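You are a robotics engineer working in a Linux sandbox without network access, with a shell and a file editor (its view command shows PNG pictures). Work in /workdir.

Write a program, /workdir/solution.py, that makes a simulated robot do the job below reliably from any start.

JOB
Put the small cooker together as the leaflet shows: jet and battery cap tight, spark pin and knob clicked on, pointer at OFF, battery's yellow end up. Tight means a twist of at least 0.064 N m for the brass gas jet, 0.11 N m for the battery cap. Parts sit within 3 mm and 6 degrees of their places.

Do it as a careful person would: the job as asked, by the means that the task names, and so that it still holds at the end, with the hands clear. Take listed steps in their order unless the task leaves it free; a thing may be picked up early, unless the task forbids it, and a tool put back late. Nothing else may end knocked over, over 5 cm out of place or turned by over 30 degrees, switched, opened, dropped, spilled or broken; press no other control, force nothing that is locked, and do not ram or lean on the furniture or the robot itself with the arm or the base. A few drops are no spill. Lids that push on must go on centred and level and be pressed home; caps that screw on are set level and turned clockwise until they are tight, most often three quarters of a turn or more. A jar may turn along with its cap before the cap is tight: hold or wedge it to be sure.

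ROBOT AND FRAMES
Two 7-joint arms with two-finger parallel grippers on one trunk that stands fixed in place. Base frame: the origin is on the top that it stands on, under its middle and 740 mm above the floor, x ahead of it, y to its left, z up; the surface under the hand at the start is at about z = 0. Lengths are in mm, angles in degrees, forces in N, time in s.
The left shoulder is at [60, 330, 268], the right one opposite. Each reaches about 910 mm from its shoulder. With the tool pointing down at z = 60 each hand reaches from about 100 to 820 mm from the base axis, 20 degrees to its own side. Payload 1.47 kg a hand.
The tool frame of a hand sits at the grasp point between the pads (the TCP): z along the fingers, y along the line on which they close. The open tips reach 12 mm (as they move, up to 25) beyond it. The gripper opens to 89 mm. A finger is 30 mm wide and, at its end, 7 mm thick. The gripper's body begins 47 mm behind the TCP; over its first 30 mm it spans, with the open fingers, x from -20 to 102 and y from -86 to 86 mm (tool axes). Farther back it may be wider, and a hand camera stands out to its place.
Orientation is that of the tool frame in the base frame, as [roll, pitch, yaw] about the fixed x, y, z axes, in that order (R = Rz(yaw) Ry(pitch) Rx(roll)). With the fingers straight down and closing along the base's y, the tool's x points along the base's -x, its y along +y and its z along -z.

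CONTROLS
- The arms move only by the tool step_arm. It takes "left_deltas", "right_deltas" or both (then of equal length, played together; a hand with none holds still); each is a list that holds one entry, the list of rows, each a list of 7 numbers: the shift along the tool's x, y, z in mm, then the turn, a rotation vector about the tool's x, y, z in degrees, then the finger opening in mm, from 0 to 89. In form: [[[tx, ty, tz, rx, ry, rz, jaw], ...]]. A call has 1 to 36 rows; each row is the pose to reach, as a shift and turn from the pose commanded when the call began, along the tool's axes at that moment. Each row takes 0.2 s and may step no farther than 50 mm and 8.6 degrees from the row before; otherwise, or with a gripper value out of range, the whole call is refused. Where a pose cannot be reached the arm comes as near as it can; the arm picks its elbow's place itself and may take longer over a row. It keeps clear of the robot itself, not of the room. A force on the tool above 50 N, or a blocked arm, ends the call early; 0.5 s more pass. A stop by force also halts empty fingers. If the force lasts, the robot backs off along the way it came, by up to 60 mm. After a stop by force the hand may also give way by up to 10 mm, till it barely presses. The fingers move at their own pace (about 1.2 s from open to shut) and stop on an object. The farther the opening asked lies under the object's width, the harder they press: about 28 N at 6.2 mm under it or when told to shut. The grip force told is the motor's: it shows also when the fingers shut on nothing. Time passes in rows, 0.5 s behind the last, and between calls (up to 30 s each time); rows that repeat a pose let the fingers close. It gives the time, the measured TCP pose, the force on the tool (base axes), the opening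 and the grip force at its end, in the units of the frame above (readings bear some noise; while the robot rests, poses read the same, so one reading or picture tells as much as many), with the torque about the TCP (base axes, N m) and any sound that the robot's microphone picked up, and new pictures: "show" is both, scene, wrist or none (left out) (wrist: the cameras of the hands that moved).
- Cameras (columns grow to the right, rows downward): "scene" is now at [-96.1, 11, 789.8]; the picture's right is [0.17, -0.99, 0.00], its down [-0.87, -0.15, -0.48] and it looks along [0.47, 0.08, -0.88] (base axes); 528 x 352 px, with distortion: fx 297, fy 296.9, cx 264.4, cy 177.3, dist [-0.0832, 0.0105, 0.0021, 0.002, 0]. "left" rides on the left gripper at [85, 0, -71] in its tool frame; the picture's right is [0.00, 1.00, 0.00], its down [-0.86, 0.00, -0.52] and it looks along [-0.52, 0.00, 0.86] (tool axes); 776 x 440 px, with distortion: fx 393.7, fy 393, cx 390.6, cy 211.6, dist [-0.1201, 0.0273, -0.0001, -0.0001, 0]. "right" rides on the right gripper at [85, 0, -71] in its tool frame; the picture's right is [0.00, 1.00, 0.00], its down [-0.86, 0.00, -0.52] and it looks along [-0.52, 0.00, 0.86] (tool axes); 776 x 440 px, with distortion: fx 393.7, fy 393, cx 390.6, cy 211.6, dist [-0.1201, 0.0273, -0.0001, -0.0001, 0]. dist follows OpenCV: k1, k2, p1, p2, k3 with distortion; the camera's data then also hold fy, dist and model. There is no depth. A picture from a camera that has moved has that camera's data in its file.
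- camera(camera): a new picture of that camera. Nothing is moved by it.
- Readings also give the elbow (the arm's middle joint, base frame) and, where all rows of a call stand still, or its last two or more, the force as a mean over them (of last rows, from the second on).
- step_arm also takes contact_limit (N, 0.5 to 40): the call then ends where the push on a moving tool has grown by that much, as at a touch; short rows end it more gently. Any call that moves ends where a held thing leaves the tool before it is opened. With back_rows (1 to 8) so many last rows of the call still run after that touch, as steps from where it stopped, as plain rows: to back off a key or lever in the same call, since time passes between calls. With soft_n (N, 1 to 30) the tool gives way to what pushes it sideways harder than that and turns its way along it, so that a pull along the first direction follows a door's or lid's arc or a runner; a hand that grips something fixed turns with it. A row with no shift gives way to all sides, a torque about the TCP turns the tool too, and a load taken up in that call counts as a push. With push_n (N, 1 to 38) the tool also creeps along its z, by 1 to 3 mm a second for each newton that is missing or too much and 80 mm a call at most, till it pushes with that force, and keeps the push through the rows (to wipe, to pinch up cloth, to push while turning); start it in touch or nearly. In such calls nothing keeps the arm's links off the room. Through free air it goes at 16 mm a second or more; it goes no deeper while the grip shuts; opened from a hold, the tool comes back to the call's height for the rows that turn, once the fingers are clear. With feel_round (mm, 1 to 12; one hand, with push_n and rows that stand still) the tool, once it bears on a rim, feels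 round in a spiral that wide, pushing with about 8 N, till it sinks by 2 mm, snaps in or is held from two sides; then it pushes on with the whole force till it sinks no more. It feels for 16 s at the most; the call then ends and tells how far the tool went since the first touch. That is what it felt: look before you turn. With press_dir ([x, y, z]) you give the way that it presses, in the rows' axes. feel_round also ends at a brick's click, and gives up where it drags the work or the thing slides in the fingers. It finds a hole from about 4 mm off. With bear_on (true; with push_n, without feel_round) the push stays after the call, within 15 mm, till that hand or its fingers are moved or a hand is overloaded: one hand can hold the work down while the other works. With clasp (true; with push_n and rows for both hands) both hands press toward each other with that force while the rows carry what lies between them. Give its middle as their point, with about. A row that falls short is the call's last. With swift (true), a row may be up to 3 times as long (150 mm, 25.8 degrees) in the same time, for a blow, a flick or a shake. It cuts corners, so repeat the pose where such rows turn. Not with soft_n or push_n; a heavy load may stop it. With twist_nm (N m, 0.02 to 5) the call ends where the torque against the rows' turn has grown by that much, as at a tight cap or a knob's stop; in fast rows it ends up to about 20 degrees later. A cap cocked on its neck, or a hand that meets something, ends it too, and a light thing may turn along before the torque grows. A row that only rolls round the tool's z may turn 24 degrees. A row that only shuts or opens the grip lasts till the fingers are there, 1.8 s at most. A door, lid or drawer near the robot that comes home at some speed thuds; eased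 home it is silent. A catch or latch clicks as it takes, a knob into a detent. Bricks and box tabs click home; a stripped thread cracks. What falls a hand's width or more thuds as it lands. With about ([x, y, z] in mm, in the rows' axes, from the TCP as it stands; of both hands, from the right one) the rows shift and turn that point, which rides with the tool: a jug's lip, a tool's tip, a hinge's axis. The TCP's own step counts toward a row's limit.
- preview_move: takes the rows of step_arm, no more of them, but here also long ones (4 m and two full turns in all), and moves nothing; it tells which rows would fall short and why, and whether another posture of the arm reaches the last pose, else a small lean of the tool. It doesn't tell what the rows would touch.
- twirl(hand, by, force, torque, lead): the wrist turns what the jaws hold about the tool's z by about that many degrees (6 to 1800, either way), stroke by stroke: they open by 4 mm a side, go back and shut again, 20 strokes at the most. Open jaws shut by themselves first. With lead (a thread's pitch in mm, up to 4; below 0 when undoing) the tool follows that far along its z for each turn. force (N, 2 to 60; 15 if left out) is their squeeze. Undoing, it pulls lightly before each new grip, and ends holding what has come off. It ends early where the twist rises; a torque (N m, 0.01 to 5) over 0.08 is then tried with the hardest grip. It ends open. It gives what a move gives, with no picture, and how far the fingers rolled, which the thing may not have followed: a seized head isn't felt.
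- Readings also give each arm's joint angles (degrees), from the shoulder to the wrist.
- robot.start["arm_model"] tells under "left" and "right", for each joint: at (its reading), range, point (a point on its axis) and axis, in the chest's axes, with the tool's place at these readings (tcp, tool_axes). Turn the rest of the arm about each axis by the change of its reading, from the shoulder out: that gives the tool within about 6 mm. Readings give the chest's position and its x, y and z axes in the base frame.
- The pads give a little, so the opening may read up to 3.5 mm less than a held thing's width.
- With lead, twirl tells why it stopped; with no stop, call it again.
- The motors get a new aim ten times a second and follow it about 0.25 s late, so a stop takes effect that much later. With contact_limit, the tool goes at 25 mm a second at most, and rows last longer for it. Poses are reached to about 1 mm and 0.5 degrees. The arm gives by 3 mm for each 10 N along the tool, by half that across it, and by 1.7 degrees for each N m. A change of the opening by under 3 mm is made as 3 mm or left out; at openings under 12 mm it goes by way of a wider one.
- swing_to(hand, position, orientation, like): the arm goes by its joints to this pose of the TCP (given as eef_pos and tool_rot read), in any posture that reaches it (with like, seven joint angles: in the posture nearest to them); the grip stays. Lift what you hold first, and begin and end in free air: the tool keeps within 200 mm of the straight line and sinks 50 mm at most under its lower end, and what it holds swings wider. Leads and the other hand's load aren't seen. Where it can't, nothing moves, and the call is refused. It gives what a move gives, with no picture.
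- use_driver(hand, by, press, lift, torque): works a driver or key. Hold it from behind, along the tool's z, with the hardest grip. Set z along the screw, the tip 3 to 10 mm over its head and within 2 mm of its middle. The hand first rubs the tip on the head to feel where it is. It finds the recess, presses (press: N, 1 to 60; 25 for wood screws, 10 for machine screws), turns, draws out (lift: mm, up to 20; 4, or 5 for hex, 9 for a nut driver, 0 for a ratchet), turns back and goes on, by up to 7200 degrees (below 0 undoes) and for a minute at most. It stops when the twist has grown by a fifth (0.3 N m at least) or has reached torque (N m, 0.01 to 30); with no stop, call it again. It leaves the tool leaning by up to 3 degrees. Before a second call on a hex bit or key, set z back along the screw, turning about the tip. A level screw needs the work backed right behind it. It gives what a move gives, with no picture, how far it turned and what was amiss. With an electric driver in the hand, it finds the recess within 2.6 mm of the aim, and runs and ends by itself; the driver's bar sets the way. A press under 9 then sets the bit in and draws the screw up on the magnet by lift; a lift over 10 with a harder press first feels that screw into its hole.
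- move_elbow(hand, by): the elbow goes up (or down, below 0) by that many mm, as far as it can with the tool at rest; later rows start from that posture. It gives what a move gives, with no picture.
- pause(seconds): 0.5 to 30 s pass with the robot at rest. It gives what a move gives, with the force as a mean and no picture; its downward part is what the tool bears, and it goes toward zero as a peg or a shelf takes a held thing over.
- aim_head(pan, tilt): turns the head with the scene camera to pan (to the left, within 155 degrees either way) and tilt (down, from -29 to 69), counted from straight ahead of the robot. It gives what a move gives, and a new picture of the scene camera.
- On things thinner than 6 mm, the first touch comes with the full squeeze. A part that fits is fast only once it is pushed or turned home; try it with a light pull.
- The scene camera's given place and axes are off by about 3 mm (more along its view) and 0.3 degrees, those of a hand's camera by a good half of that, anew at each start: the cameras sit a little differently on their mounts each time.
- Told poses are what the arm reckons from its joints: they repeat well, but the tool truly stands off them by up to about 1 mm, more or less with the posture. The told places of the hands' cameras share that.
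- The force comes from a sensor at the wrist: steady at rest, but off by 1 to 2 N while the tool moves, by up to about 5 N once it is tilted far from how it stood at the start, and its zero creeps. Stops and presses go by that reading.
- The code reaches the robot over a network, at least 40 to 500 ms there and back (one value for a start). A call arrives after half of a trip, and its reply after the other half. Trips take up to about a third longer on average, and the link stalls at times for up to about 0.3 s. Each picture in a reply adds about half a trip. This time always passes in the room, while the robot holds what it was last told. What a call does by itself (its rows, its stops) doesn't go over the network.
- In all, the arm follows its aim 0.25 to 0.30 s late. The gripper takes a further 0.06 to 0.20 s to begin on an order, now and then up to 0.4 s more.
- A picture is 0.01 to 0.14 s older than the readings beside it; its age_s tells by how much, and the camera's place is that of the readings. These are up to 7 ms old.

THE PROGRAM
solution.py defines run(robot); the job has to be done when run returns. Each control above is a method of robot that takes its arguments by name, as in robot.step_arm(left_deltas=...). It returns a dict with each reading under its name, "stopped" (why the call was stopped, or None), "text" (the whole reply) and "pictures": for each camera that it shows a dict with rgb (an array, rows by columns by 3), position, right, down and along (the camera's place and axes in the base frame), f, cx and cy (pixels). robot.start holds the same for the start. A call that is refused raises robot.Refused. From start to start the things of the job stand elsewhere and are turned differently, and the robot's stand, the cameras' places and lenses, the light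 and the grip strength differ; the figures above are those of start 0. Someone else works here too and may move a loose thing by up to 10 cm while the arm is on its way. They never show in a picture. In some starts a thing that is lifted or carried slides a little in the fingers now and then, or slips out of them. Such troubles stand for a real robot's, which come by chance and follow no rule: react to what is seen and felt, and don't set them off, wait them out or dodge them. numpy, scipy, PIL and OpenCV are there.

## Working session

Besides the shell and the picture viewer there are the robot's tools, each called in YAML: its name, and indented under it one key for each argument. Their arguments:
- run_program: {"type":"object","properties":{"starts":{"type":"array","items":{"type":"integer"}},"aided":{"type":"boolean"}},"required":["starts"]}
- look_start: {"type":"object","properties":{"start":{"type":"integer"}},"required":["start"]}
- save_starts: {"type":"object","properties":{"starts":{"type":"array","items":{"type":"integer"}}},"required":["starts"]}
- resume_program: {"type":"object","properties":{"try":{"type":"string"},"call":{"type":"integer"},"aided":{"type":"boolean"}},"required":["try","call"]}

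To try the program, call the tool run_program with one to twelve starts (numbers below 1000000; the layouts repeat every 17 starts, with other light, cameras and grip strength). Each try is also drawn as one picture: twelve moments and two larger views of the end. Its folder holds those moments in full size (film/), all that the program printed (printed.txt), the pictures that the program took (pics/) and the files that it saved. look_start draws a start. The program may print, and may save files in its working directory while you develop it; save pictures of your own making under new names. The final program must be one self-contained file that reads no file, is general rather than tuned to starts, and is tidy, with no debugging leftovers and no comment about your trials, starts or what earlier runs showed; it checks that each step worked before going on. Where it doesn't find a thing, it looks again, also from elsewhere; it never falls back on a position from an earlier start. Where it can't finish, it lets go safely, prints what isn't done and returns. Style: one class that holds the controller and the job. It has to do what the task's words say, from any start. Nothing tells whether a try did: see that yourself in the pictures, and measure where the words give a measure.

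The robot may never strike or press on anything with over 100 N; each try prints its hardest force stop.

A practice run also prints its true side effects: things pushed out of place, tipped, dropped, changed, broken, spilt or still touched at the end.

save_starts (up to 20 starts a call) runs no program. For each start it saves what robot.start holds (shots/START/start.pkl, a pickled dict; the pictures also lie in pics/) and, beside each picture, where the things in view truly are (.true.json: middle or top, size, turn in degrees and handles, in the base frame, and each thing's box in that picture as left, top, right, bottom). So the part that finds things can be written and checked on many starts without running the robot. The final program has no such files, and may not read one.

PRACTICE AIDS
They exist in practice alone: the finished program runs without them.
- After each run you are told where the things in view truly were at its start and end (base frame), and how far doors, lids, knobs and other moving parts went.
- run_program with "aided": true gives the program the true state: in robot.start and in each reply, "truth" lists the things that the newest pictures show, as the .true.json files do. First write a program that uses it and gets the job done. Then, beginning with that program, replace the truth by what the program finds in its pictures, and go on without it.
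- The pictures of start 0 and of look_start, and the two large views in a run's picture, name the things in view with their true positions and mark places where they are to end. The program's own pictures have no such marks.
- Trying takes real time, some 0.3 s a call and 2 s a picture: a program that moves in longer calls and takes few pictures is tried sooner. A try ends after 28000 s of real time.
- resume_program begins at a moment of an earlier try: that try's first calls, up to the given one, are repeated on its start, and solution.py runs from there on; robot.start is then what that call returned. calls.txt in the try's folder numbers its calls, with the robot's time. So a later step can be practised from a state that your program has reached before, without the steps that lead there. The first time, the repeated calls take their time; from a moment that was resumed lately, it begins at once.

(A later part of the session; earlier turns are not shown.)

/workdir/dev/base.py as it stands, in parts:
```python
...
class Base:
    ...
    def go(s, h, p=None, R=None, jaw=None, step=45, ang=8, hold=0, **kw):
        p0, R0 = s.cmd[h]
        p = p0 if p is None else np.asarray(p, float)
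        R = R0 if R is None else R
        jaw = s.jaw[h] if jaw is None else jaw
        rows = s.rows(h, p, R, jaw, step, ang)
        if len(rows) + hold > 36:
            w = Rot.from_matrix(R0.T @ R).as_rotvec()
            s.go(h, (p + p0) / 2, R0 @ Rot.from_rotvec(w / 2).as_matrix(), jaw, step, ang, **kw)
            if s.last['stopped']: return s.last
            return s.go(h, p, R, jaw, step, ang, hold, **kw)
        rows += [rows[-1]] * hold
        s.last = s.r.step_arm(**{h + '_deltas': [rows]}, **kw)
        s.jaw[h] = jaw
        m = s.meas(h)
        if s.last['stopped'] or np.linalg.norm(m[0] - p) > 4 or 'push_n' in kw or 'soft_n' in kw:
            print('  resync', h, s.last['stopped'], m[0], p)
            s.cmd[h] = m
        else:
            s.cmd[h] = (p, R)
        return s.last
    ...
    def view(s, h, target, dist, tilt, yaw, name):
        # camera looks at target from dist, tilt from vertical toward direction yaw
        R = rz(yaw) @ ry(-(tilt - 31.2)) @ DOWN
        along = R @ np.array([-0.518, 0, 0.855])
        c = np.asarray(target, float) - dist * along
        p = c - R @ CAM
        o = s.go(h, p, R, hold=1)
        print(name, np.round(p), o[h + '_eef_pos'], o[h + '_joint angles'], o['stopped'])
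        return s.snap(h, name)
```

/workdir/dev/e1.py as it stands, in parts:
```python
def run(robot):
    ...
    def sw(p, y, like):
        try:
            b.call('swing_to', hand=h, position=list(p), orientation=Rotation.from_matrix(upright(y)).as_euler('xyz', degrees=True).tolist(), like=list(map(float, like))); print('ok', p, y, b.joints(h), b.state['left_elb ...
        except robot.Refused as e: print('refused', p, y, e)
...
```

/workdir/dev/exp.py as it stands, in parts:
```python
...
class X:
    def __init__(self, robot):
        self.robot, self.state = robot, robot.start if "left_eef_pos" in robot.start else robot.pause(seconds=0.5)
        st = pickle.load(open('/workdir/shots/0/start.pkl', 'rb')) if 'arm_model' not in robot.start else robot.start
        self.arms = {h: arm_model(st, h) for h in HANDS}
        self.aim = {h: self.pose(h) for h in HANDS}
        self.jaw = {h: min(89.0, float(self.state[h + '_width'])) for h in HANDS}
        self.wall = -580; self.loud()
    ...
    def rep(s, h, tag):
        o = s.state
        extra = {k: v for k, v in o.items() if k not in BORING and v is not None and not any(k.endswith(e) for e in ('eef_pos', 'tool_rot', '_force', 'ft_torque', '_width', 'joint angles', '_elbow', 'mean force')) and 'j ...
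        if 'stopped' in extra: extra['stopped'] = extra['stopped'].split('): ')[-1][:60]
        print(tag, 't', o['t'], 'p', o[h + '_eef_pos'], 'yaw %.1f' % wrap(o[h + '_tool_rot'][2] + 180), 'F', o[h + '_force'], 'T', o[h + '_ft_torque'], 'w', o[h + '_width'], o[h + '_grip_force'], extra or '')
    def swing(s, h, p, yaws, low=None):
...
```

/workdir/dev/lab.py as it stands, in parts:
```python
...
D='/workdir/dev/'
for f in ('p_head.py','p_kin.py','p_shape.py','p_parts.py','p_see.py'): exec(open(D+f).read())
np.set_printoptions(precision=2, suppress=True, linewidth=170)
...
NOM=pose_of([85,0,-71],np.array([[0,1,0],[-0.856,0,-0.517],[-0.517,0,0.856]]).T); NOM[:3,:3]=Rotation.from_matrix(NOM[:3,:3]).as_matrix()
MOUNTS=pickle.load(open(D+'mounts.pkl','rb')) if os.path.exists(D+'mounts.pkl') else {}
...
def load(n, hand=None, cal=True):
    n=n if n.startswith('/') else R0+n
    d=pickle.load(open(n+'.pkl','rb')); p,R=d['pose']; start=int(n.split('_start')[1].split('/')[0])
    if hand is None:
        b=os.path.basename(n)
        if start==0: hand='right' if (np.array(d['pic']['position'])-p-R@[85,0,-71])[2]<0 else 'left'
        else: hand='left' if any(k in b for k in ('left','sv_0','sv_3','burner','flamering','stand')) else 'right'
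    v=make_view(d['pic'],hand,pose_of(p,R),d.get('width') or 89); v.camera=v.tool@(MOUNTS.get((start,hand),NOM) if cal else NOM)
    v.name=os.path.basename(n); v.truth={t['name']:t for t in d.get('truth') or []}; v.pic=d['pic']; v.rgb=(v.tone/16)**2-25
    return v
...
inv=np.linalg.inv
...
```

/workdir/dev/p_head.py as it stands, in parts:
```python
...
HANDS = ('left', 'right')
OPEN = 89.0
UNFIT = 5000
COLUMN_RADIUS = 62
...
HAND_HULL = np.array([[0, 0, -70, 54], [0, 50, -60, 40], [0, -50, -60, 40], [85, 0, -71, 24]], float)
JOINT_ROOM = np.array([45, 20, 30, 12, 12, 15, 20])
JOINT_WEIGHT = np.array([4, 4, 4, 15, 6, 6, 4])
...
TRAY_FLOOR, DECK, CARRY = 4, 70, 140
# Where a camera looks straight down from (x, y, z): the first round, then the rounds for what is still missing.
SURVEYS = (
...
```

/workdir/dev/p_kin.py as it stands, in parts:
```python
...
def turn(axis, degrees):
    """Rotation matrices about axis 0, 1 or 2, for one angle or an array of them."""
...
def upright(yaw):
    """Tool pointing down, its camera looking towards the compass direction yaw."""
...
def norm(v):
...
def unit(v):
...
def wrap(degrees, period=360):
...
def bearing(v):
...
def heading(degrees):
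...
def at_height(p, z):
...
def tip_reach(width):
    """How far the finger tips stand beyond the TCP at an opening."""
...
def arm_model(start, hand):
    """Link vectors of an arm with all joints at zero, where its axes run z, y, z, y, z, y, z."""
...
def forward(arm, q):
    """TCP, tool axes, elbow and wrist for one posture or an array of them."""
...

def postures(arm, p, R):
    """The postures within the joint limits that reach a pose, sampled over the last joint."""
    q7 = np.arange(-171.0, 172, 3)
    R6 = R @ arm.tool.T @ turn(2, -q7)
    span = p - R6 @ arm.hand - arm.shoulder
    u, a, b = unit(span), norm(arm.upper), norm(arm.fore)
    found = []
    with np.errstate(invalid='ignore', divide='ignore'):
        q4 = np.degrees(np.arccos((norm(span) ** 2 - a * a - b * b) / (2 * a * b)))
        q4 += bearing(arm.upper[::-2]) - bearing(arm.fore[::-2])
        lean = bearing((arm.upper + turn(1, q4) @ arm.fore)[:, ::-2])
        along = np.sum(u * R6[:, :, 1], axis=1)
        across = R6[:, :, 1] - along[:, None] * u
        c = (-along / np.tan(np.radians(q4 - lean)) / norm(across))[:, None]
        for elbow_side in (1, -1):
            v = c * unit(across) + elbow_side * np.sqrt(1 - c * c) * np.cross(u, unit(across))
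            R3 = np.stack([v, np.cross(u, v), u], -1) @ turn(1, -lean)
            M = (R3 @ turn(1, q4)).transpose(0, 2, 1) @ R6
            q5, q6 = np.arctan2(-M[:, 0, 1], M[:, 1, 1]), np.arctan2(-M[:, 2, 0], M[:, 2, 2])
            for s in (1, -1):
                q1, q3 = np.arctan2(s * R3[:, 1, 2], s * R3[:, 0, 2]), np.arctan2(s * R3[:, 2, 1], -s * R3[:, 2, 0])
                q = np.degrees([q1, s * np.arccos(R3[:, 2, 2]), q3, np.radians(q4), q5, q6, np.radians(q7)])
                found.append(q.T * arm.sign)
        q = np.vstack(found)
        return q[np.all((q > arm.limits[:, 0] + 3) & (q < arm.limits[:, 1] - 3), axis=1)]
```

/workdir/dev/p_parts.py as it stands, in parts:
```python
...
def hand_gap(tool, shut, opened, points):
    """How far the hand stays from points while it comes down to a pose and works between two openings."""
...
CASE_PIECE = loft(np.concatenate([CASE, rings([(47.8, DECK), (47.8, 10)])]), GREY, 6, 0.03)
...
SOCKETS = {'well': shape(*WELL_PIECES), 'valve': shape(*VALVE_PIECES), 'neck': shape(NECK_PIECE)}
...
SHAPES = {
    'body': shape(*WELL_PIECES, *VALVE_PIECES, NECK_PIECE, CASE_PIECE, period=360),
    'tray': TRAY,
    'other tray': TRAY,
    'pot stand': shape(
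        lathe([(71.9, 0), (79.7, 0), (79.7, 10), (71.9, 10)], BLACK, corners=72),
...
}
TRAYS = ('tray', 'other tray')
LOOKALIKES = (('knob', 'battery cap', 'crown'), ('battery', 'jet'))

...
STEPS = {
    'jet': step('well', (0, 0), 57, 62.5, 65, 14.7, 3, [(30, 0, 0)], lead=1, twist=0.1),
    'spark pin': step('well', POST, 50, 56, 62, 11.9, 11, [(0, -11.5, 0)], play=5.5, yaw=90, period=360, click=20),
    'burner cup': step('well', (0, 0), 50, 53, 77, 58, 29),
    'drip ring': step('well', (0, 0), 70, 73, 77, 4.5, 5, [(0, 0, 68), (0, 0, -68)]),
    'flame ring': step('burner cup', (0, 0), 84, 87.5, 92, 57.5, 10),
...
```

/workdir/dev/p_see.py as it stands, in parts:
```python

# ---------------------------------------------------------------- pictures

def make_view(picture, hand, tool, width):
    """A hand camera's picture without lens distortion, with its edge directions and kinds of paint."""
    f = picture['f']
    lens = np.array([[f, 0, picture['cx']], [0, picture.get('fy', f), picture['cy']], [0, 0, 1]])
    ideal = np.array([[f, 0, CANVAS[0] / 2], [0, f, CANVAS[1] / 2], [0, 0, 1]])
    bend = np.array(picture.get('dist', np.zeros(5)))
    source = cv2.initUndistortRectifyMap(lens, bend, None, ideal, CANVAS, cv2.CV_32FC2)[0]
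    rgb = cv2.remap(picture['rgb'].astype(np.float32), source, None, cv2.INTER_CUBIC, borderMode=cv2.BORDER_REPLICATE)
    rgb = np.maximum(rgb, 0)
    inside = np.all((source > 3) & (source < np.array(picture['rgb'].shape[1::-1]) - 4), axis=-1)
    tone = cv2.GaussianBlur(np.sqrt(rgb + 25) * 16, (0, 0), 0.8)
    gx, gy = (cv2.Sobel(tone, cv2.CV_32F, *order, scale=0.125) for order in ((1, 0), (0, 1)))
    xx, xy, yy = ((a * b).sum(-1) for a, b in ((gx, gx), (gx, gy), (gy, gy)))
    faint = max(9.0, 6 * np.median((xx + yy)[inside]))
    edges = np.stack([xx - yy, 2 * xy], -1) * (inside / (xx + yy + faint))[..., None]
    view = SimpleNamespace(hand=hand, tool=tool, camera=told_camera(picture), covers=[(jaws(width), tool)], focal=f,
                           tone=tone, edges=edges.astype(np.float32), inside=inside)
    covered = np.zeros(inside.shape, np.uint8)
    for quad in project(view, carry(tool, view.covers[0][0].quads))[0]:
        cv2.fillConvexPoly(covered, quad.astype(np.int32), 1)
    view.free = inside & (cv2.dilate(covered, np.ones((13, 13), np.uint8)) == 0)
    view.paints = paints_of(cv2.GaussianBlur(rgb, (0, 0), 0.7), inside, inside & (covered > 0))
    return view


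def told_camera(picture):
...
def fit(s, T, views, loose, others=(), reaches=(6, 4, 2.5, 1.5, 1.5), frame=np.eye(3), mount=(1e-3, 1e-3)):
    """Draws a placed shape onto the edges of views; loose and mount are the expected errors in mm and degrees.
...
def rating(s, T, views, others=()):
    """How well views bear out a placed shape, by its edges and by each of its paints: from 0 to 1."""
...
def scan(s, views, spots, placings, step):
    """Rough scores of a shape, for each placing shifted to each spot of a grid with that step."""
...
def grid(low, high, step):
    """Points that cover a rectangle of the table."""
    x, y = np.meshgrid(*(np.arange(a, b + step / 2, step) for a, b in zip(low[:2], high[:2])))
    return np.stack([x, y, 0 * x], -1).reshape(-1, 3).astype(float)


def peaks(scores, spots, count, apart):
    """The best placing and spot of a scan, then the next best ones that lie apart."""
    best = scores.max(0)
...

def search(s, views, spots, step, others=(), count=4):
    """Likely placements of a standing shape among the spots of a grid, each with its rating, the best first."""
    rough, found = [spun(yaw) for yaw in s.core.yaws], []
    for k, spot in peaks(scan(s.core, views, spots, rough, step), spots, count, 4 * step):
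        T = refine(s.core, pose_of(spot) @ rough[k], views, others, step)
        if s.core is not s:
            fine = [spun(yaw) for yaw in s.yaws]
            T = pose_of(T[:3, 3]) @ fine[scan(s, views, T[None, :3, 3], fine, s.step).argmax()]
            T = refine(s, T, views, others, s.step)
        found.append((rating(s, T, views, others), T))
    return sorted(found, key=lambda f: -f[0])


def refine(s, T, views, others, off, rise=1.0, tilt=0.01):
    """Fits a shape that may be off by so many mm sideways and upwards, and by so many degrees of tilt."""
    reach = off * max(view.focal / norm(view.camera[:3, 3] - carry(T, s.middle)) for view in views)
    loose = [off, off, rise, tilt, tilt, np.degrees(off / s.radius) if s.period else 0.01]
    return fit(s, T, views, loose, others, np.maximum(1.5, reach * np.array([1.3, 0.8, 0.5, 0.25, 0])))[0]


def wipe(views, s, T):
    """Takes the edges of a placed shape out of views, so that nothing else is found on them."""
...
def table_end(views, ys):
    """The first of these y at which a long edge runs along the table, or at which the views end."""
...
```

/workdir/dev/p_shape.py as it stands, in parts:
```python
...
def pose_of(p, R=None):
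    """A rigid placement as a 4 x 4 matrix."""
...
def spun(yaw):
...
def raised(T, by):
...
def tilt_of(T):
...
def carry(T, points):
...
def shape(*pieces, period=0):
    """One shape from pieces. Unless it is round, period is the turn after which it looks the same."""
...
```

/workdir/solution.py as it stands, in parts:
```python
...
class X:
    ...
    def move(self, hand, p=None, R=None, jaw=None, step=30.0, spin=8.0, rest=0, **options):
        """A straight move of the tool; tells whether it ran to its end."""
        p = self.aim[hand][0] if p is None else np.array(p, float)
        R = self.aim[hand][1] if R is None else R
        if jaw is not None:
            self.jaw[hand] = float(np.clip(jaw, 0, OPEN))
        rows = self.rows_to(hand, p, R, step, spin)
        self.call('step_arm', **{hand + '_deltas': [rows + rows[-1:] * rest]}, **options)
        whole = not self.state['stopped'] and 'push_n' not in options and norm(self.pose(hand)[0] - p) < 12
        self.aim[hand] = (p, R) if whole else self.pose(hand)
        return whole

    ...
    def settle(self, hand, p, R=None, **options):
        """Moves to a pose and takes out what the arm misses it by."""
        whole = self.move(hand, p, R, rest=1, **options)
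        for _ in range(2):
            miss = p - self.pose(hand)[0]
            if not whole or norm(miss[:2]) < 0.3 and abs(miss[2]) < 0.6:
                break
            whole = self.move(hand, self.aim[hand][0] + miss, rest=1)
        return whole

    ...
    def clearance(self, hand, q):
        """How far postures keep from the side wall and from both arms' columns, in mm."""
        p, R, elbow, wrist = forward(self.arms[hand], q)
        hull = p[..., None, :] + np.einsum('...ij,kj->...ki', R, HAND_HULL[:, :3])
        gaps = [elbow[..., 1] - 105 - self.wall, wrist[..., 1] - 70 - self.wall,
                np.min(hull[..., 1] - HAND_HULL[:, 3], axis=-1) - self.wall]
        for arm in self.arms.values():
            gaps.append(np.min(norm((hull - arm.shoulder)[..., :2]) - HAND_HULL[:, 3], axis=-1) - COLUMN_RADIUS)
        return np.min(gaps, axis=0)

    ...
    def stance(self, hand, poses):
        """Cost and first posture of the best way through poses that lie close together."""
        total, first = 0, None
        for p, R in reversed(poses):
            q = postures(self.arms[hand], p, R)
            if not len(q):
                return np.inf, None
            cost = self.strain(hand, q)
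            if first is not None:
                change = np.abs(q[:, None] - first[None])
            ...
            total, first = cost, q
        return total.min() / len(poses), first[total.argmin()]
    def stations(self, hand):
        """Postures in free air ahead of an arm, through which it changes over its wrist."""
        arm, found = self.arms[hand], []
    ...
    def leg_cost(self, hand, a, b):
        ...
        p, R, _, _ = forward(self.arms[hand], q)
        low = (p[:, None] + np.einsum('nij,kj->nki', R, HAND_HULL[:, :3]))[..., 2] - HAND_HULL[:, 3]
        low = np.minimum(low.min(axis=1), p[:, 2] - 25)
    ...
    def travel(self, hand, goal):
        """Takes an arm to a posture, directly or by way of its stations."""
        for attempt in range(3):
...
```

```bash
cd /workdir/dev; python3 - <<'EOF'
s=open('p_see.py').read()
a=s.index('def search('); b=s.index('def refine(')
s=s[:a]+'''def search(s, views, spots, step, others=(), count=3):
    """Likely placements of a standing shape among the spots of a grid, each with its rating, the best first."""
    rough, found = [spun(yaw) for yaw in s.core.yaws], []
    for k, spot in peaks(scan(s.core, views, spots, rough, step), spots, count, 4 * step):
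        closer = [rough[k] @ spun(yaw) for yaw in (np.arange(-3, 4) * 15 * step / s.radius if s.core.period else [0])]
        around = spot + grid((-step, -step), (step, step), step / 3)
        for k, spot in peaks(scan(s.core, views, around, closer, step / 3), around, 1, step):
            T = pose_of(spot) @ closer[k]
            if s.core is not s:
                T = T @ spun(s.yaws[scan(s, views, spot[None], [spun(yaw) for yaw in s.yaws], s.step).argmax()])
            found.append(level_or_leaning(s, refine(s, T, views, others, step / 2 if s.core is s else s.step), views, others))
    return sorted(found, key=lambda f: -f[0])


def level_or_leaning(s, T, views, others):
    """A level placement with its rating, or a leaning one near it where that suits the views clearly better."""
    rate = rating(s, T, views, others)
    if 15 < s.radius < 100 and rate > 0.15:
        leaning = refine(s, T, views, others, 3, rise=4, tilt=8)
        better = rating(s, leaning, views, others)
        if tilt_of(leaning) > 1.5 and better > rate + 0.06:
            return better, leaning
    return rate, T


'''+s[b:]
open('p_see.py','w').write(s)
s=open('p_kin.py').read()
s=s.replace('''def postures(arm, p, R):
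    """The postures within the joint limits that reach a pose, sampled over the last joint."""
    q7 = np.arange(-171.0, 172, 3)
    R6 = R @ arm.tool.T @ turn(2, -q7)
    span = p - R6 @ arm.hand - arm.shoulder''','''def postures(arm, tool):
    """The postures within the joint limits that reach a pose, sampled over the last joint."""
    q7 = np.arange(-171.0, 172, 3)
    R6 = tool[:3, :3] @ arm.tool.T @ turn(2, -q7)
    span = tool[:3, 3] - R6 @ arm.hand - arm.shoulder''')
s+='''

def change(a, b):
    """Cost of going from one posture to others; changing over the wrist tips what the hand holds."""
    return 0.3 * np.abs(b - a).max(-1) + 120 * (np.round(a[..., 4] / 180) != np.round(b[..., 4] / 180))
'''
open('p_kin.py','w').write(s)
EOF
cat > p_motion.py <<'EOF'


class Cooker:
    """The controller of both arms, and the job."""

    def __init__(self, robot):
        self.robot, self.state = robot, robot.start
        self.arms = {hand: arm_model(robot.start, hand) for hand in HANDS}
        self.aim = {hand: self.pose(hand) for hand in HANDS}
        self.jaw = dict.fromkeys(HANDS, OPEN)
        self.mounts = {hand: inv(self.pose(hand)) @ told_camera(robot.start['pictures'][hand]) for hand in HANDS}
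        # Until the table has been seen, a wall is taken to stand close on the right and the leaflet close ahead.
        self.wall, self.left_end, self.front = min(-480, self.pose('right')[1, 3] - 90), 800, 480
        self.places, self.last_seen, self.done, self.heard = {}, {}, [], ''

    # ------------------------------------------------------------ readings and plain moves

    def call(self, control, **arguments):
        """Runs a control and keeps its readings; tells whether it ran to its end."""
        self.state = getattr(self.robot, control)(**arguments)
        self.heard += str(self.state.get('heard') or '')
        return not self.state['stopped']

    def pose(self, hand):
        axes = Rotation.from_euler('xyz', self.state[hand + '_tool_rot'], degrees=True)
        return pose_of(self.state[hand + '_eef_pos'], axes.as_matrix())

    def joints(self, hand):
        return np.array(self.state[hand + '_joint angles'], float)

    def support(self, hand):
        """The upward force on a tool."""
        return (self.state.get(hand + '_mean force') or self.state[hand + '_force'])[2]

    def twist(self, hand):
        """The torque on a tool against a clockwise turn."""
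        return self.state[hand + '_ft_torque'][2]

    def move(self, hand, goal=None, jaw=None, step=30.0, spin=8.0, rest=0, **options):
        """A straight move of the tool; tells whether it ran to its end."""
        goal = self.aim[hand] if goal is None else goal
        if jaw is not None:
            self.jaw[hand] = float(np.clip(jaw, 0, OPEN))
        way = inv(self.aim[hand]) @ goal
        way = np.r_[way[:3, 3], Rotation.from_matrix(way[:3, :3]).as_rotvec(degrees=True)]
        count = int(np.clip(np.ceil(max(norm(way[:3]) / step, norm(way[3:]) / spin)), 1, 36 - rest))
        rows = [[*map(float, way * min(k / count, 1)), self.jaw[hand]] for k in range(1, count + rest + 1)]
        whole = self.call('step_arm', **{hand + '_deltas': [rows]}, **options)
        whole = whole and 'push_n' not in options and norm((self.pose(hand) - goal)[:3, 3]) < 12
        self.aim[hand] = goal if whole else self.pose(hand)
        return whole

    def lift(self, hand, by, **options):
        return self.move(hand, raised(self.aim[hand], by), **options)

    def settle(self, hand, goal, **options):
        """Moves to a pose and takes out what the arm misses it by."""
        whole = self.move(hand, goal, rest=1, **options)
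        for _ in range(2):
            miss = (goal - self.pose(hand))[:3, 3]
            if not whole or norm(miss[:2]) < 0.3 and abs(miss[2]) < 0.6:
                break
            whole = self.move(hand, pose_of(miss) @ self.aim[hand], rest=1)
        return whole

    def ease(self, hand, zero):
        """Rises until the tool barely presses; zero is its force in free air."""
        for _ in range(5):
            if self.support(hand) < zero + 1.5:
                break
            self.lift(hand, min(6, (self.support(hand) - zero) / 2.8), step=3, rest=2)
        self.aim[hand] = self.pose(hand)

    def push(self, hand, force, zero, rows=5):
        """Presses along the tool, then eases off."""
        self.move(hand, rest=rows, push_n=force)
        self.ease(hand, zero)

    # ------------------------------------------------------------ postures and travel

    def clearance(self, hand, q):
        """How far postures keep from the side wall, the leaflet, the arms' columns and the arm's shoulder."""
        arm = self.arms[hand]
        p, R, elbow, wrist = forward(arm, q)
        hull, size = p[..., None, :] + np.einsum('...ij,kj->...ki', R, HAND_HULL[:, :3]), HAND_HULL[:, 3]
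        x, y, z = np.moveaxis(hull, -1, 0)
        gaps = [y - self.wall, np.maximum(self.front + 0.3 * z - x, z - 290)]
        gaps += [norm((hull - each.shoulder)[..., :2]) - COLUMN_RADIUS for each in self.arms.values()]
        for side in (90, -90):
            housing = arm.shoulder + 50 * heading(q[..., 0] * arm.sign[0] + side)
            gaps.append(norm(hull - housing[..., None, :]) - 68)
        return np.min([(np.min(gaps, axis=0) - size).min(-1), elbow[..., 1] - 105 - self.wall, wrist[..., 1] - 70 - self.wall], axis=0)

    def strain(self, hand, q):
        """Cost of postures: an upright elbow, an unflipped wrist, its own side and room at the joints are best."""
        arm = self.arms[hand]
        p, _, elbow, _ = forward(arm, q)
        out, lean = unit((p - arm.shoulder)[..., :2]), elbow - arm.shoulder
        sideways = np.abs(lean[..., 0] * out[..., 1] - lean[..., 1] * out[..., 0])
        room = np.minimum(q - arm.limits[:, 0], arm.limits[:, 1] - q)
        gap = self.clearance(hand, q)
        return (sideways + 90 * (np.abs(q[..., 4]) > 90) + 5 * np.maximum(0, 450 - elbow[..., 2])
                + np.maximum(0, JOINT_ROOM - room) @ JOINT_WEIGHT + 2 * np.maximum(0, np.abs(q[..., 2]) - 80)
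                + np.maximum(0, -p[..., 1] * np.sign(arm.shoulder[1]) - 50) + 3 * np.maximum(0, 30 - gap) + UNFIT * (gap < 0))

    def stance(self, hand, poses, coming=None):
        """Cost and first posture of the best way through poses that lie close together."""
        total, first = 0, None
        for tool in reversed(poses):
            q = postures(self.arms[hand], tool)
            if not len(q):
                return np.inf, None
            cost = self.strain(hand, q) / len(poses)
            q, cost = q[np.argsort(cost)[:70]], np.sort(cost)[:70]
            if first is not None:
                jump = np.maximum(0, np.abs(q[:, None] - first[None]) - [45, 45, 45, 45, 15, 45, 12])
                cost = cost + np.min(total + 5 * jump.sum(-1), axis=1)
            total, first = cost, q
        if coming is not None:
            total = total + change(coming, first)
        return total.min(), first[total.argmin()]

    def stations(self, hand):
        """Postures in free air ahead of an arm, through which it changes over its wrist."""
        arm, found = self.arms[hand], []
        for radius, height, flip in ((300, 240, 0), (210, 210, 1), (210, 210, -1)):
            p = at_height(arm.shoulder + radius * heading(10 * arm.sign[0]), height)
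            q = postures(arm, pose_of(p, upright(90)))
            q = q[np.round(q[:, 4] / 180) == flip]
            found.append(q[self.strain(hand, q).argmin()])
        return found

    def leg_cost(self, hand, a, b):
        """Cost of a straight way in joint space; infinite where it is far from clear."""
        q = np.linspace(a, b, 15)
        p, R, _, _ = forward(self.arms[hand], q)
        low = (p[:, None] + np.einsum('nij,kj->nki', R, HAND_HULL[:, :3]))[..., 2] - HAND_HULL[:, 3]
        low = np.minimum(low.min(axis=1), p[:, 2] - 25)
        gap = self.clearance(hand, q)
        tight, sag = min(gap[0], gap[-1], 10) - gap.min(), min(low[0], low[-1], 170) - low.min()
        flips = np.round(a[4] / 180) != np.round(b[4] / 180)
        if tight > 25 or flips and (sag > 12 or p[:, 0].max() > 560 or np.ptp(p[:, 1]) > 220):
            return np.inf
        return np.abs(b - a).max() + 40 + 25 * max(0, tight) + 2 * max(0, sag)

    def hop(self, hand, a, b, depth=0):
        """Swings along a straight way in joint space, in pieces that keep close to their chords and do not sag."""
        arm, q = self.arms[hand], np.linspace(a, b, 21)
        p, R, _, _ = forward(arm, q)
        tilt, middle = np.degrees(np.arccos(np.clip(-R[:, 2, 2], -1, 1))), q[10]
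        sag = min(p[0, 2], p[-1, 2], 220) - p[:, 2]
        if depth > 4:
            return False
        if tilt.max() > max(tilt[0], tilt[-1]) + 15:
            middle = q[tilt.argmax()]
        elif sag.max() > 10:
            k = sag.argmax()
            higher = np.vstack([postures(arm, pose_of(p[k] + [0, 0, sag[k] + 10], R[k])), q[k] + 1000])
            middle = higher[np.abs(higher - q[k]).max(1).argmin()]
            if np.abs(middle - q[k]).max() > 40:
                return False
        elif norm(p - np.linspace(p[0], p[-1], 21)).max() < 150:
            try:
                angles = Rotation.from_matrix(R[-1]).as_euler('xyz', degrees=True)
                whole = self.call('swing_to', hand=hand, position=p[-1].tolist(), orientation=angles.tolist(), like=b.tolist())
                self.aim[hand] = pose_of(p[-1], R[-1]) if whole else self.pose(hand)
                return whole
            except self.robot.Refused:
                if np.abs(b - a).max() < 20:
                    return False
        return self.hop(hand, a, middle, depth + 1) and self.hop(hand, middle, b, depth + 1)

    def travel(self, hand, goal):
        """Takes an arm to a posture, directly or by way of its stations."""
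        stations = self.stations(hand)
        for least in range(2):
            here, routes = self.joints(hand), []
            if np.abs(goal - here).max() < 1:
                return True
            for count in range(least, 3):
                for via in permutations(stations, count):
                    route = [here, *(q.copy() for q in via), goal]
                    for k in range(1, count + 1):
                        route[k][6] = np.interp(k, [0, count + 1], [here[6], goal[6]])
                    routes.append((sum(self.leg_cost(hand, a, b) for a, b in zip(route, route[1:])), route))
            cost, route = min(routes, key=lambda r: r[0])
            if np.isinf(cost):
                return False
            if all(self.hop(hand, a, b) for a, b in zip(route, route[1:])):
                return True
            if self.state['stopped']:
                return False
        return False

    def go(self, hand, ways):
        """Takes an arm to the cheapest that it can of some (cost, posture) pairs."""
        for cost, q in sorted(ways, key=lambda way: way[0])[:4]:
            if cost < UNFIT and self.travel(hand, q):
                return True
            if self.state['stopped']:
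                break
        return False

    def visit(self, hand, poses):
        """Takes a hand to the handiest of some poses in free air."""
        return self.go(hand, [self.stance(hand, [tool], self.joints(hand)) for tool in poses])

    def park(self, hand, clear_of=0):
        """Raises a hand on its own side, away from the y at which the other one works."""
        side = np.sign(self.arms[hand].shoulder[1])
        y = max(self.wall + 105, side * max(380, np.max(side * np.array(clear_of)) + 300))
        here = self.pose(hand)[:3, 3]
        if here[2] < 250 or side * (y - here[1]) > 30:
            self.visit(hand, [pose_of([x, y, 300], upright(yaw)) for x in (300, 360) for yaw in range(0, 360, 45)])

    def make_room(self, hand, ys):
        self.park(HANDS[1 - HANDS.index(hand)], ys)
EOF
cat > p_job.py <<'EOF'

    # ------------------------------------------------------------ finding things

    def look(self, hand):
        picture = self.robot.camera(camera=hand)['pictures'][hand]
        return make_view(picture, hand, self.pose(hand), self.mounts[hand], self.state[hand + '_width'])

    def look_down(self, viewpoints):
        """Views straight down from the points that a camera gets to."""
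        views = []
        for x, y, z in viewpoints:
            hand, y = HANDS[y < 0], max(y, self.wall + 100)
            tools = [pose_of([x, y, z], turn(2, yaw) @ DOWNWARD) @ inv(self.mounts[hand]) for yaw in (0, 30, -30, 90, -90, 180)]
            self.make_room(hand, y)
            if self.visit(hand, tools[:1]) or self.visit(hand, tools[1:]):
                self.move(hand, jaw=OPEN, rest=1)
                views.append(self.look(hand))
        return views

    def around(self, *names):
        """The placed shapes of all things but these."""
        return [(SHAPES[name], T) for name, T in self.places.items() if name not in names]

    def spots(self, name, low, high):
        """The spots of a rectangle at which a thing may stand, on the table, in a tray or on the deck."""
        low, high = np.maximum(low, (-30, self.wall)), np.minimum(high, (self.front, self.left_end))
        spots = grid(low, high, SHAPES[name].core.step)
        for foot, radius in [(np.array([-20, 0, 0]), 55)] + [(arm.shoulder, 75) for arm in self.arms.values()]:
            spots = spots[norm((spots - foot)[:, :2]) > radius]
        if name in STEPS:
            for under, middle, half, height in FLOORS:
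                if under in self.places:
                    spots[np.all(np.abs(carry(inv(self.places[under]), spots)[:, :2] - middle) < half, axis=1), 2] = height
        return spots

    def believable(self, name, rate, T, views):
        """Whether a rating is good enough, and no thing that looks alike suits the place better."""
        if rate < LEAST_RATING.get(name, 0.45):
            return False
        for rival in (rival for kin in LOOKALIKES if name in kin for rival in kin if rival != name and rival not in self.done):
            if any(r > rate for r, _ in search(SHAPES[rival], views, T[:3, 3] + NEARBY, 1.5, self.around(name, rival), 1)):
                return False
        return True

    def note(self, name, T):
        """Keeps a thing's place; the parts that are in go along with the body."""
        if name == 'body' and self.done:
            for part in self.done:
                self.places[part] = T @ inv(self.last_seen['body']) @ self.places[part]
        self.places[name] = self.last_seen[name] = T

    def recognise(self, names, views, low=(-1000, -1000), high=(1000, 1000)):
        """Searches views for things; tells whether all of them are known then."""
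        views = [SimpleNamespace(**vars(view)) for view in views]
        for s, T in self.around(*(self.done if 'body' in names else ())):
            wipe(views, s, T)
        for name in names:
            s, spots = SHAPES[name], self.spots(name, low, high)
            if name not in self.places and len(spots) and views:
                for rate, T in search(s, views, spots, s.core.step, self.around(*(self.done if name == 'body' else ()))):
                    if self.believable(name, rate, T, views):
                        self.note(name, T)
                        wipe(views, s, T)
                        break
        return all(name in self.places for name in names)

    def seek(self, name):
        """Looks for a thing: where it was last, then all over the table, then from closer by."""
        if name in self.places:
            return
        x, y = self.last_seen.get(name, self.places.get('tray', np.eye(4)))[:2, 3]
        closer = sorted((v for v in CLOSE_LOOKS if self.wall - 60 < v[1] < self.left_end), key=lambda v: abs(v[1] - y))
        rounds = [[(np.clip(x + dx, 200, 440), y + dy, 340) for dx, dy in ((0, 40), (90, -40))], SURVEY]
        for viewpoints in rounds + [closer[k:k + 4] for k in range(0, len(closer), 4)]:
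            missing = [each for each in SHAPES if each not in self.places]
            self.recognise(missing, self.look_down(viewpoints))
            if name in self.places:
                return
        raise RuntimeError('the %s is not to be found' % name)

    def follow(self, name, views):
        """Fits a thing anew to close views; tells whether it is still about where it was, else searches them for it."""
        s, was = SHAPES[name], self.places[name]
        others = self.around(name) if name != 'body' else [(SHAPES[part], self.places[part]) for part in self.done]
        T = refine(s, was, views, others, 2.5)
        found = [(rating(s, T, views, others) + 0.03, T)]
        if name != 'body':
            found += search(s, views, was[:3, 3] + NEARBY, 1.5, others, 1)
        rate, T = max(found, key=lambda f: f[0])
        if self.believable(name, rate, T, views):
            self.note(name, T)
            return True
        del self.places[name]
        self.recognise([name], views[-1:], was[:2, 3] - 130, was[:2, 3] + 130)
        return False

    def calibrate(self, hand):
        """Finds how a camera sits on its hand, from views of the well all around."""
        for _ in range(3):
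            self.seek('body')
            s, body, views = SHAPES['body'], self.places['body'], []
            self.make_room(hand, body[1, 3])
            for height, rolls in ((150, (-135, -45, 45, 135)), (260, (120, 0, -120))):
                above = [pose_of(at_height(body[:3, 3], height), upright(yaw)) for yaw in range(0, 360, 45)]
                _, q = min((self.stance(hand, [tool]) for tool in above), key=lambda way: way[0])
                for roll in rolls if q is not None else ():
                    if self.clearance(hand, np.r_[q[:6], roll]) > 0 and self.travel(hand, np.r_[q[:6], roll]):
                        self.move(hand, jaw=OPEN, rest=1)
                        views.append(self.look(hand))
            if len(views) > 3:
                body, shift = fit(s, body, views, [5, 5, 0.5, 0.2, 0.2, 2], reaches=(12, 8, 6, 4, 2.5, 1.5, 1.5), mount=(2.5, 0.25))
                for view in views:
                    view.camera = view.camera @ shift
                if rating(s, body, views) > 0.5:
                    self.mounts[hand] = self.mounts[hand] @ shift
                    self.note('body', pose_of(at_height(body[:3, 3], 0), turn(2, bearing(body[:, 0]))))
                    return
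            del self.places['body']
        raise RuntimeError('the %s camera gives no steady view of the body' % hand)

    def survey(self):
        """Calibrates the cameras and finds the things, the ends of the table and the room ahead."""
        views = self.look_down(SURVEY)
        self.recognise(['body'], views)
        for hand in reversed(HANDS):
            self.calibrate(hand)
        for view in views:
            view.camera = view.tool @ self.mounts[view.hand]
        self.recognise(TRAYS, views)
        x, y, _ = np.vstack([carry(T, s.points) for s, T in self.around()]).T
        if all(tray in self.places for tray in TRAYS):
            self.front = x.max() + 20
            self.wall = table_end(views, np.arange(min(y.min() - 30, -420), -1000, -2))
            self.left_end = table_end(views, np.arange(max(y.max() + 30, 450), 1000, 2))
        self.recognise(list(SHAPES), views)
        for name in STEPS:
            self.seek(name)

    # ------------------------------------------------------------ planning a step

    def seat(self, name):
        return self.places['body'] @ STEPS[name].seat

    def crowding(self, name, tool, margin):
        """Cost of how near the fingers come to other things at a pose."""
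        step, cost = STEPS[name], 0
        for s, T in self.around(name):
            if norm(carry(T, s.middle) - tool[:3, 3]) < s.radius + 160:
                gap = hand_gap(tool, step.width, step.opening, carry(T, s.points))
                cost += 8 * max(0, 6 - gap) ** 2 + UNFIT * (gap < margin)
        return cost

    def ways(self, hand, name, place, hold, period, margin=-0.5, coming=None):
        """(cost, posture above) pairs with which a hand comes down on a place of a part that it holds so."""
        found = []
        for tool in tools_for(place, hold, period):
            cost = self.crowding(name, tool, margin)
            if cost < UNFIT:
                strain, q = self.stance(hand, [raised(tool, max(70, CARRY - place[2, 3])), tool], coming)
                if strain < UNFIT:
                    found.append((cost + strain, q))
        return found

    def plan(self, name, margin):
        """The hand, hold and ways down that suit best both for taking a part and for putting it in."""
        step, best = STEPS[name], (UNFIT, None)
        for rank, hold in enumerate(step.holds):
            for hand in HANDS:
                takes = self.ways(hand, name, self.places[name], hold, SHAPES[name].period or 15, margin)
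                puts = self.ways(hand, name, self.seat(name), hold, step.period) if takes else []
                if puts:
                    costs, ends = (np.array(column) for column in zip(*puts))
                    extra = 8 * abs(hold[0, 3]) + 0.1 * rank
                    takes = [(cost + extra + np.min(costs + change(q, ends)) + change(self.joints(hand), q) / 3, q) for cost, q in takes]
                    best = min(best, (min(cost for cost, _ in takes), (hand, hold, takes)), key=lambda b: b[0])
        return best[1]

    def nearest_tool(self, hand, place, hold, period):
        """The pose for a part's place that turns the hand least."""
        return max(tools_for(place, hold, period), key=lambda tool: np.sum(tool[:3, :3] * self.aim[hand][:3, :3]))

    # ------------------------------------------------------------ taking a part

    def holds(self, hand, name):
        return abs(self.state[hand + '_width'] - STEPS[name].width) < 3

    def withdraw(self, hand, jaw=None):
        """Opens the fingers and rises to a height at which the hand can travel."""
        if jaw is not None:
            self.move(hand, jaw=jaw, rest=1)
        self.aim[hand] = self.pose(hand)
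        if self.aim[hand][2, 3] < 175:
            self.lift(hand, 20, step=10)
            self.lift(hand, max(20, 190 - self.aim[hand][2, 3]), rest=1)

    def grip(self, hand, name, hold, margin):
        """Comes down on a part from above it, looking on the way, and grips it; gives its pose in the tool frame."""
        step, s, views = STEPS[name], SHAPES[name], []
        self.move(hand, jaw=max(step.opening, 50), rest=1)
        for stage in range(3):
            views.append(self.look(hand))
            if not self.follow(name, views):
                return None
            tool = self.nearest_tool(hand, self.places[name], hold, s.period or 15)
            if self.crowding(name, tool, margin - 0.7) >= UNFIT:
                return None
            if stage == 0:
                clear = max(62, self.places[name][2, 3] + s.height + 12) - (tool[2, 3] - tip_reach(step.width))
                arrived = self.settle(hand, tool @ pose_of([0, 0, -clear]), jaw=step.opening)
            elif stage == 1:
                across = tool @ pose_of([0, 0, -clear])
                arrived = self.settle(hand, across) and self.settle(hand, tool, step=5, contact_limit=6)
            else:
                arrived = norm((tool - self.pose(hand))[:2, 3]) < 0.8 or self.settle(hand, tool, step=2, contact_limit=6)
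            if not arrived:
                return None
        x, _, z = (inv(self.pose(hand)) @ tool)[:3, 3]
        self.move(hand, jaw=0, rest=2)
        return pose_of([x, 0, z]) @ hold if self.holds(hand, name) else None

    def shove(self, name):
        """Draws a flat part out of a corner with the shut finger tips."""
        s, T = SHAPES[name], self.places[name]
        if s.height > s.radius / 2:
            return
        hand = HANDS[T[1, 3] < 0]
        points = np.vstack([carry(P, each.points) for each, P in self.around(name)])
        yaw = max(range(0, 360, 15), key=lambda yaw: norm((points - T[:3, 3] - 25 * heading(yaw))[:, :2]).min())
        top = T[:3, 3] + 0.55 * s.radius * heading(yaw) + [0, 0, s.height + tip_reach(0)]
        tools = [pose_of(top, upright(yaw + roll)) for roll in (90, -90, 45, -45, 135, -135)]
        self.make_room(hand, T[1, 3])
        if self.go(hand, [self.stance(hand, [raised(tool, 130), tool], self.joints(hand)) for tool in tools]):
            tool = pose_of(top, self.aim[hand][:3, :3])
            self.settle(hand, raised(tool, 50), jaw=0)
            self.move(hand, raised(tool, -3), step=3, contact_limit=3)
            if abs(self.pose(hand)[2, 3] - top[2]) < 4:
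                self.move(hand, pose_of(25 * heading(yaw)) @ self.aim[hand], step=3, push_n=3)
                self.note(name, pose_of(25 * heading(yaw)) @ T)
            self.withdraw(hand)
            self.move(hand, jaw=OPEN, rest=1)
            self.follow(name, [self.look(hand)])

    # ------------------------------------------------------------ putting a part in

    def in_hand(self, name, held, view):
        """A held part's pose in the tool frame as a view shows it; from then on it hides what lies behind it."""
        s, tool = SHAPES[name], view.tool
        spots = carry(tool, grid((-12, -12), (12, 12), 1.2)[:, [0, 2, 1]])
        placings = [pose_of([0, 0, 0], tool[:3, :3] @ turn(1, lean)) @ held for lean in np.arange(-24, 25, 3)]
        guesses = [(0.05, tool @ held)]
        guesses += [(0, pose_of(spot) @ placings[k]) for k, spot in peaks(scan(s, [view], spots, placings, 1.2), spots, 1, 1)]
        found = []
        for bonus, T in guesses:
            T = fit(s, T, [view], [0.6, 0.3, 0.8, 0.5, 1.5, 0.5], frame=tool[:3, :3])[0]
            found.append((rating(s, T, [view]) + bonus, T))
        T = max(found, key=lambda f: f[0])[1]
        view.covers.append((s, T))
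        return inv(tool) @ T

    def seen_seat(self, name, views):
        """A part's seat, from close views of what takes it."""
        step, body = STEPS[name], self.places['body']
        others = [(DECK_SHAPE, body)] + [(SHAPES[part], self.places[part]) for part in self.done if part != step.base]
        s, T = (SOCKETS[step.base], body) if step.base in SOCKETS else (SHAPES[step.base], self.places[step.base])
        T = refine(s, T, views, others, 2, rise=0.6)
        return pose_of(at_height(T[:3, 3], 0), body[:3, :3]) @ step.seat

    def line_up(self, hand, name, held):
        """Carries a part over its seat; gives its pose in the tool frame and the tool's pose with the part at home."""
        step, views = STEPS[name], []
        self.make_room(hand, self.seat(name)[1, 3])
        if not self.go(hand, self.ways(hand, name, self.seat(name), held, step.period, coming=self.joints(hand))):
            return held, None
        self.move(hand, rest=1)
        for stage in range(2):
            if not self.holds(hand, name):
                return held, None
            views.append(self.look(hand))
            held = self.in_hand(name, held, views[-1])
            if not self.follow('body', views):
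                return held, None
            tool = self.nearest_tool(hand, self.seen_seat(name, views), held, step.period)
            if not self.settle(hand, raised(tool, step.rim - step.seated + (24, 4)[stage]), step=(15, 4)[stage], contact_limit=8):
                return held, None
        return held, tool

    def enter(self, hand, name, held, tool, zero):
        """Lowers a part until it has found its way, trying closely around where it meets something."""
        step = STEPS[name]
        for shift in FEEL_PATTERN:
            there = pose_of(shift) @ tool
            if norm(shift):
                self.lift(hand, 2.5, step=2.5)
                self.settle(hand, raised(there, self.pose(hand)[2, 3] - there[2, 3]))
            self.lift(hand, there[2, 3] - 3 - self.pose(hand)[2, 3], step=1.5, contact_limit=2.5 + 2 * (name == 'pot stand'))
            if self.holds(hand, name) and (self.pose(hand) @ held)[2, 3] > step.entered:
                self.push(hand, 4, zero)
            if not self.holds(hand, name):
                return False
            if (self.pose(hand) @ held)[2, 3] < step.entered:
                return True
        return False

    def click_on(self, hand, step, zero):
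        """Presses a part home, until it withstands a light pull."""
        for force in (step.click, step.click + 8):
            self.push(hand, force, zero, rows=12)
            self.lift(hand, 2.2, step=1, rest=2)
            fast = self.support(hand) < zero - 2.5
            self.lift(hand, -2.2, step=1, rest=1)
            if fast:
                return True
        return False

    def screw_on(self, hand, step):
        """Turns a part clockwise until the wrist feels the twist that makes it tight."""
        for _ in range(6):
            free = self.call('twirl', hand=hand, by=360, lead=step.lead, torque=0.8 * step.twist, force=22)
            self.aim[hand], self.jaw[hand] = self.pose(hand), self.state[hand + '_width']
            if free:
                continue
            self.move(hand, rest=2)
            zero = self.twist(hand)
            self.move(hand, jaw=0, rest=2)
            for _ in range(20):
                self.move(hand, self.aim[hand] @ spun(2), rest=2)
                if self.twist(hand) - zero > step.twist:
                    return True
            self.move(hand, jaw=step.opening, rest=1)
            self.move(hand, self.aim[hand] @ spun(-40))
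        return False

    def put_back(self, hand, name, held):
        """Sets a part down where it was taken from."""
        place = self.last_seen[name]
        self.lift(hand, max(0, CARRY - (self.pose(hand) @ held)[2, 3]), step=10)
        period = SHAPES[name].period or 15
        if self.go(hand, self.ways(hand, name, place, held, period, coming=self.joints(hand))):
            tool = self.nearest_tool(hand, place, held, period)
            self.move(hand, raised(tool, 60))
            self.move(hand, raised(tool, -4), step=3, contact_limit=4)
        else:
            self.lift(hand, -CARRY - 10, step=5, contact_limit=4)

    def put_in(self, hand, name, held):
        """Lifts a gripped part, brings it to its seat and makes it fast; tells whether that felt right."""
        step, taken = STEPS[name], self.places.pop(name)
        zero = self.support(hand)
        entered = (step.click or step.lead) and norm((taken - self.seat(name))[:3, 3]) < step.entered - step.seated
        if not entered:
            self.lift(hand, 16, step=4, contact_limit=10)
            self.move(hand, raised(self.nearest_tool(hand, pose_of(taken[:3, 3], spun(bearing(taken[:, 0]))[:3, :3]), held, 360),
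                                   max(70, CARRY - taken[2, 3])), step=20)
        for _ in range(3):
            if entered or not self.holds(hand, name):
                break
            held, tool = self.line_up(hand, name, held)
            zero = self.support(hand)
            entered = tool is not None and self.enter(hand, name, held, tool, zero)
            if 'body' not in self.places:
                break
            if not entered:
                self.lift(hand, max(0, CARRY - (self.pose(hand) @ held)[2, 3]), step=10)
        if not self.holds(hand, name):
            self.last_seen[name] = self.pose(hand)
            return False
        if not entered:
            self.put_back(hand, name, held)
        self.note(name, self.pose(hand) @ held)
        if not entered:
            return False
        fast = self.click_on(hand, step, zero) if step.click else self.screw_on(hand, step) if step.lead else True
        if fast:
            self.note(name, self.seat(name))
        return fast

    def is_home(self, name):
        """Whether a part was last seen within the limits of its place."""
        off = inv(self.seat(name)) @ self.places[name]
        turned = abs(wrap(bearing(off[:, 0]), SHAPES[name].period)) if name in ('knob', 'pot stand') else 0
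        return norm(off[:2, 3]) < 2.6 and abs(off[2, 3]) < 2 and tilt_of(off) < 4 and turned < 4.5

    def assemble(self, name):
        """One step of the leaflet, tried until the part is felt to be fast and seen to be in its place."""
        step, margin = STEPS[name], 0.8
        for _ in range(8):
            self.seek('body')
            self.seek(name)
            plan = self.plan(name, margin)
            if plan is None:
                self.shove(name)
                margin = 0.8
                continue
            hand, hold, ways = plan
            self.make_room(hand, [self.places[name][1, 3], self.seat(name)[1, 3]])
            held = self.grip(hand, name, hold, margin) if self.go(hand, ways) else None
            if held is None:
                margin += 1.5 * bool(self.state['stopped'])
                self.withdraw(hand, step.opening)
                continue
            fast = self.put_in(hand, name, held)
            self.withdraw(hand, step.opening)
            if name in self.places and 'body' in self.places:
                self.move(hand, jaw=OPEN, rest=1)
                views = [self.look(hand)]
                if self.follow(name, views) and fast and self.is_home(name):
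                    self.done.append(name)
                    return
        raise RuntimeError('the %s would not go into its place' % name)

    def work(self):
        try:
            self.survey()
            for name in STEPS:
                self.assemble(name)
        except (RuntimeError, self.robot.Refused) as trouble:
            print('Stopped: %s. Not done: %s.' % (trouble, ', '.join(name for name in STEPS if name not in self.done)))
        for hand in HANDS:
            self.withdraw(hand)
            self.park(hand)


def run(robot):
    Cooker(robot).work()
EOF
python3 - <<'EOF'
s=open('/workdir/dev/p_head.py').read()
s=s[:s.index('# Where a camera looks')]+'''# Where a camera looks straight down from: first all over the table, then closer for what is still missing.
SURVEY = [(x, y, 420) for y, row in ((480, (220, 400)), (190, (400, 230)), (-380, (230, 400)), (-90, (400, 230))) for x in row]
CLOSE_LOOKS = [(x, y, 290) for y in range(-560, 700, 190) for x in (250, 420)]
DOWNWARD = np.array([[0, 1, 0], [1, 0, 0], [0, 0, -1]], float)


'''
open('/workdir/dev/p_head.py','w').write(s)
s=open('/workdir/dev/p_parts.py').read()
s=s.replace('''TRAYS = ('tray', 'other tray')
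''','''DECK_SHAPE = shape(CASE_PIECE)
TRAYS = ('tray', 'other tray')
# What parts may stand on: its name, its middle and half sizes, and its height.
FLOORS = [(tray, (0, 0), (124, 149), TRAY_FLOOR) for tray in TRAYS] + [('body', (45, 0), (144, 104), DECK)]
LEAST_RATING = {'body': 0.4, 'spark pin': 0.3, 'tray': 0.55, 'other tray': 0.55}
''')
s+='''FEEL_PATTERN = [np.zeros(3), *(1.3 * heading(np.arange(0, 360, 60))), *(2.6 * heading(np.arange(30, 390, 40)))]


def tools_for(place, hold, period):
    """The poses of a hand that holds a part so, with the part at its place and turned by each period."""
    return [place @ spun(yaw) @ inv(hold) for yaw in np.arange(0, 360, period)]
'''
open('/workdir/dev/p_parts.py','w').write(s)
s=open('/workdir/dev/p_see.py').read()
s=s.replace("def make_view(picture, hand, tool, width):","def make_view(picture, hand, tool, mount, width):").replace("camera=told_camera(picture)","camera=tool @ mount")
s=s.replace('''.reshape(-1, 3).astype(float)
''','''.reshape(-1, 3).astype(float)


NEARBY = grid((-7.5, -7.5), (7.5, 7.5), 1.5)
''')
open('/workdir/dev/p_see.py','w').write(s)
s=open('/workdir/dev/lab.py').read()
s=s.replace("v=make_view(d['pic'],hand,pose_of(p,R),d.get('width') or 89); v.camera=v.tool@(MOUNTS.get((start,hand),NOM) if cal else NOM)","v=make_view(d['pic'],hand,pose_of(p,R),MOUNTS.get((start,hand),NOM) if cal else NOM,d.get('width') or 89)")
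open('/workdir/dev/lab.py','w').write(s)
EOF
python3 -c "
from lab import *
v=load('024_start5/sv_0'); print(v.camera)"; cat /workdir/runs/024_start5/calls.txt | head -8; ls /workdir/runs/024_start5/pics | head -5
```

```text
[[  0.     1.    -0.   230.71]
 [  1.    -0.     0.   499.62]
 [  0.    -0.    -1.   418.5 ]
 [  0.     0.     0.     1.  ]]
1 0.2 s camera
2 0.8 s camera
3 8.2 s swing_to
4 9.6 s step_arm
5 9.9 s camera
6 12.4 s swing_to
7 13.8 s step_arm
8 14.2 s camera
000_left.json
000_left.png
000_right.json
000_right.png
000_scene.json
```

```bash
cd /workdir; ls runs/024_start5/pics | tr '\n' ' ' | head -c 600; echo; cat runs/024_start5/pics/003_left.json | head -c 900; df -h /workdir | tail -1; du -sh runs
```

```text
000_left.json 000_left.png 000_right.json 000_right.png 000_scene.json 000_scene.png 001_left.json 001_left.png 002_right.json 002_right.png 006_left.json 006_left.png 010_right.json 010_right.png 014_right.json 014_right.png 018_left.json 018_left.png 023_left.json 023_left.png 027_left.json 027_left.png 031_left.json 031_left.png 034_left.json 034_left.png 039_left.json 039_left.png 044_left.json 044_left.png 048_left.json 048_left.png 055_right.json 055_right.png 059_right.json 059_right.png 062_right.json 062_right.png 066_right.json 066_right.png 071_right.json 071_right.png 075_right.jso
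/dev/vda        252G  2.3G   79G   3% /
784M	runscat: runs/024_start5/pics/003_left.json: No such file or directory
```

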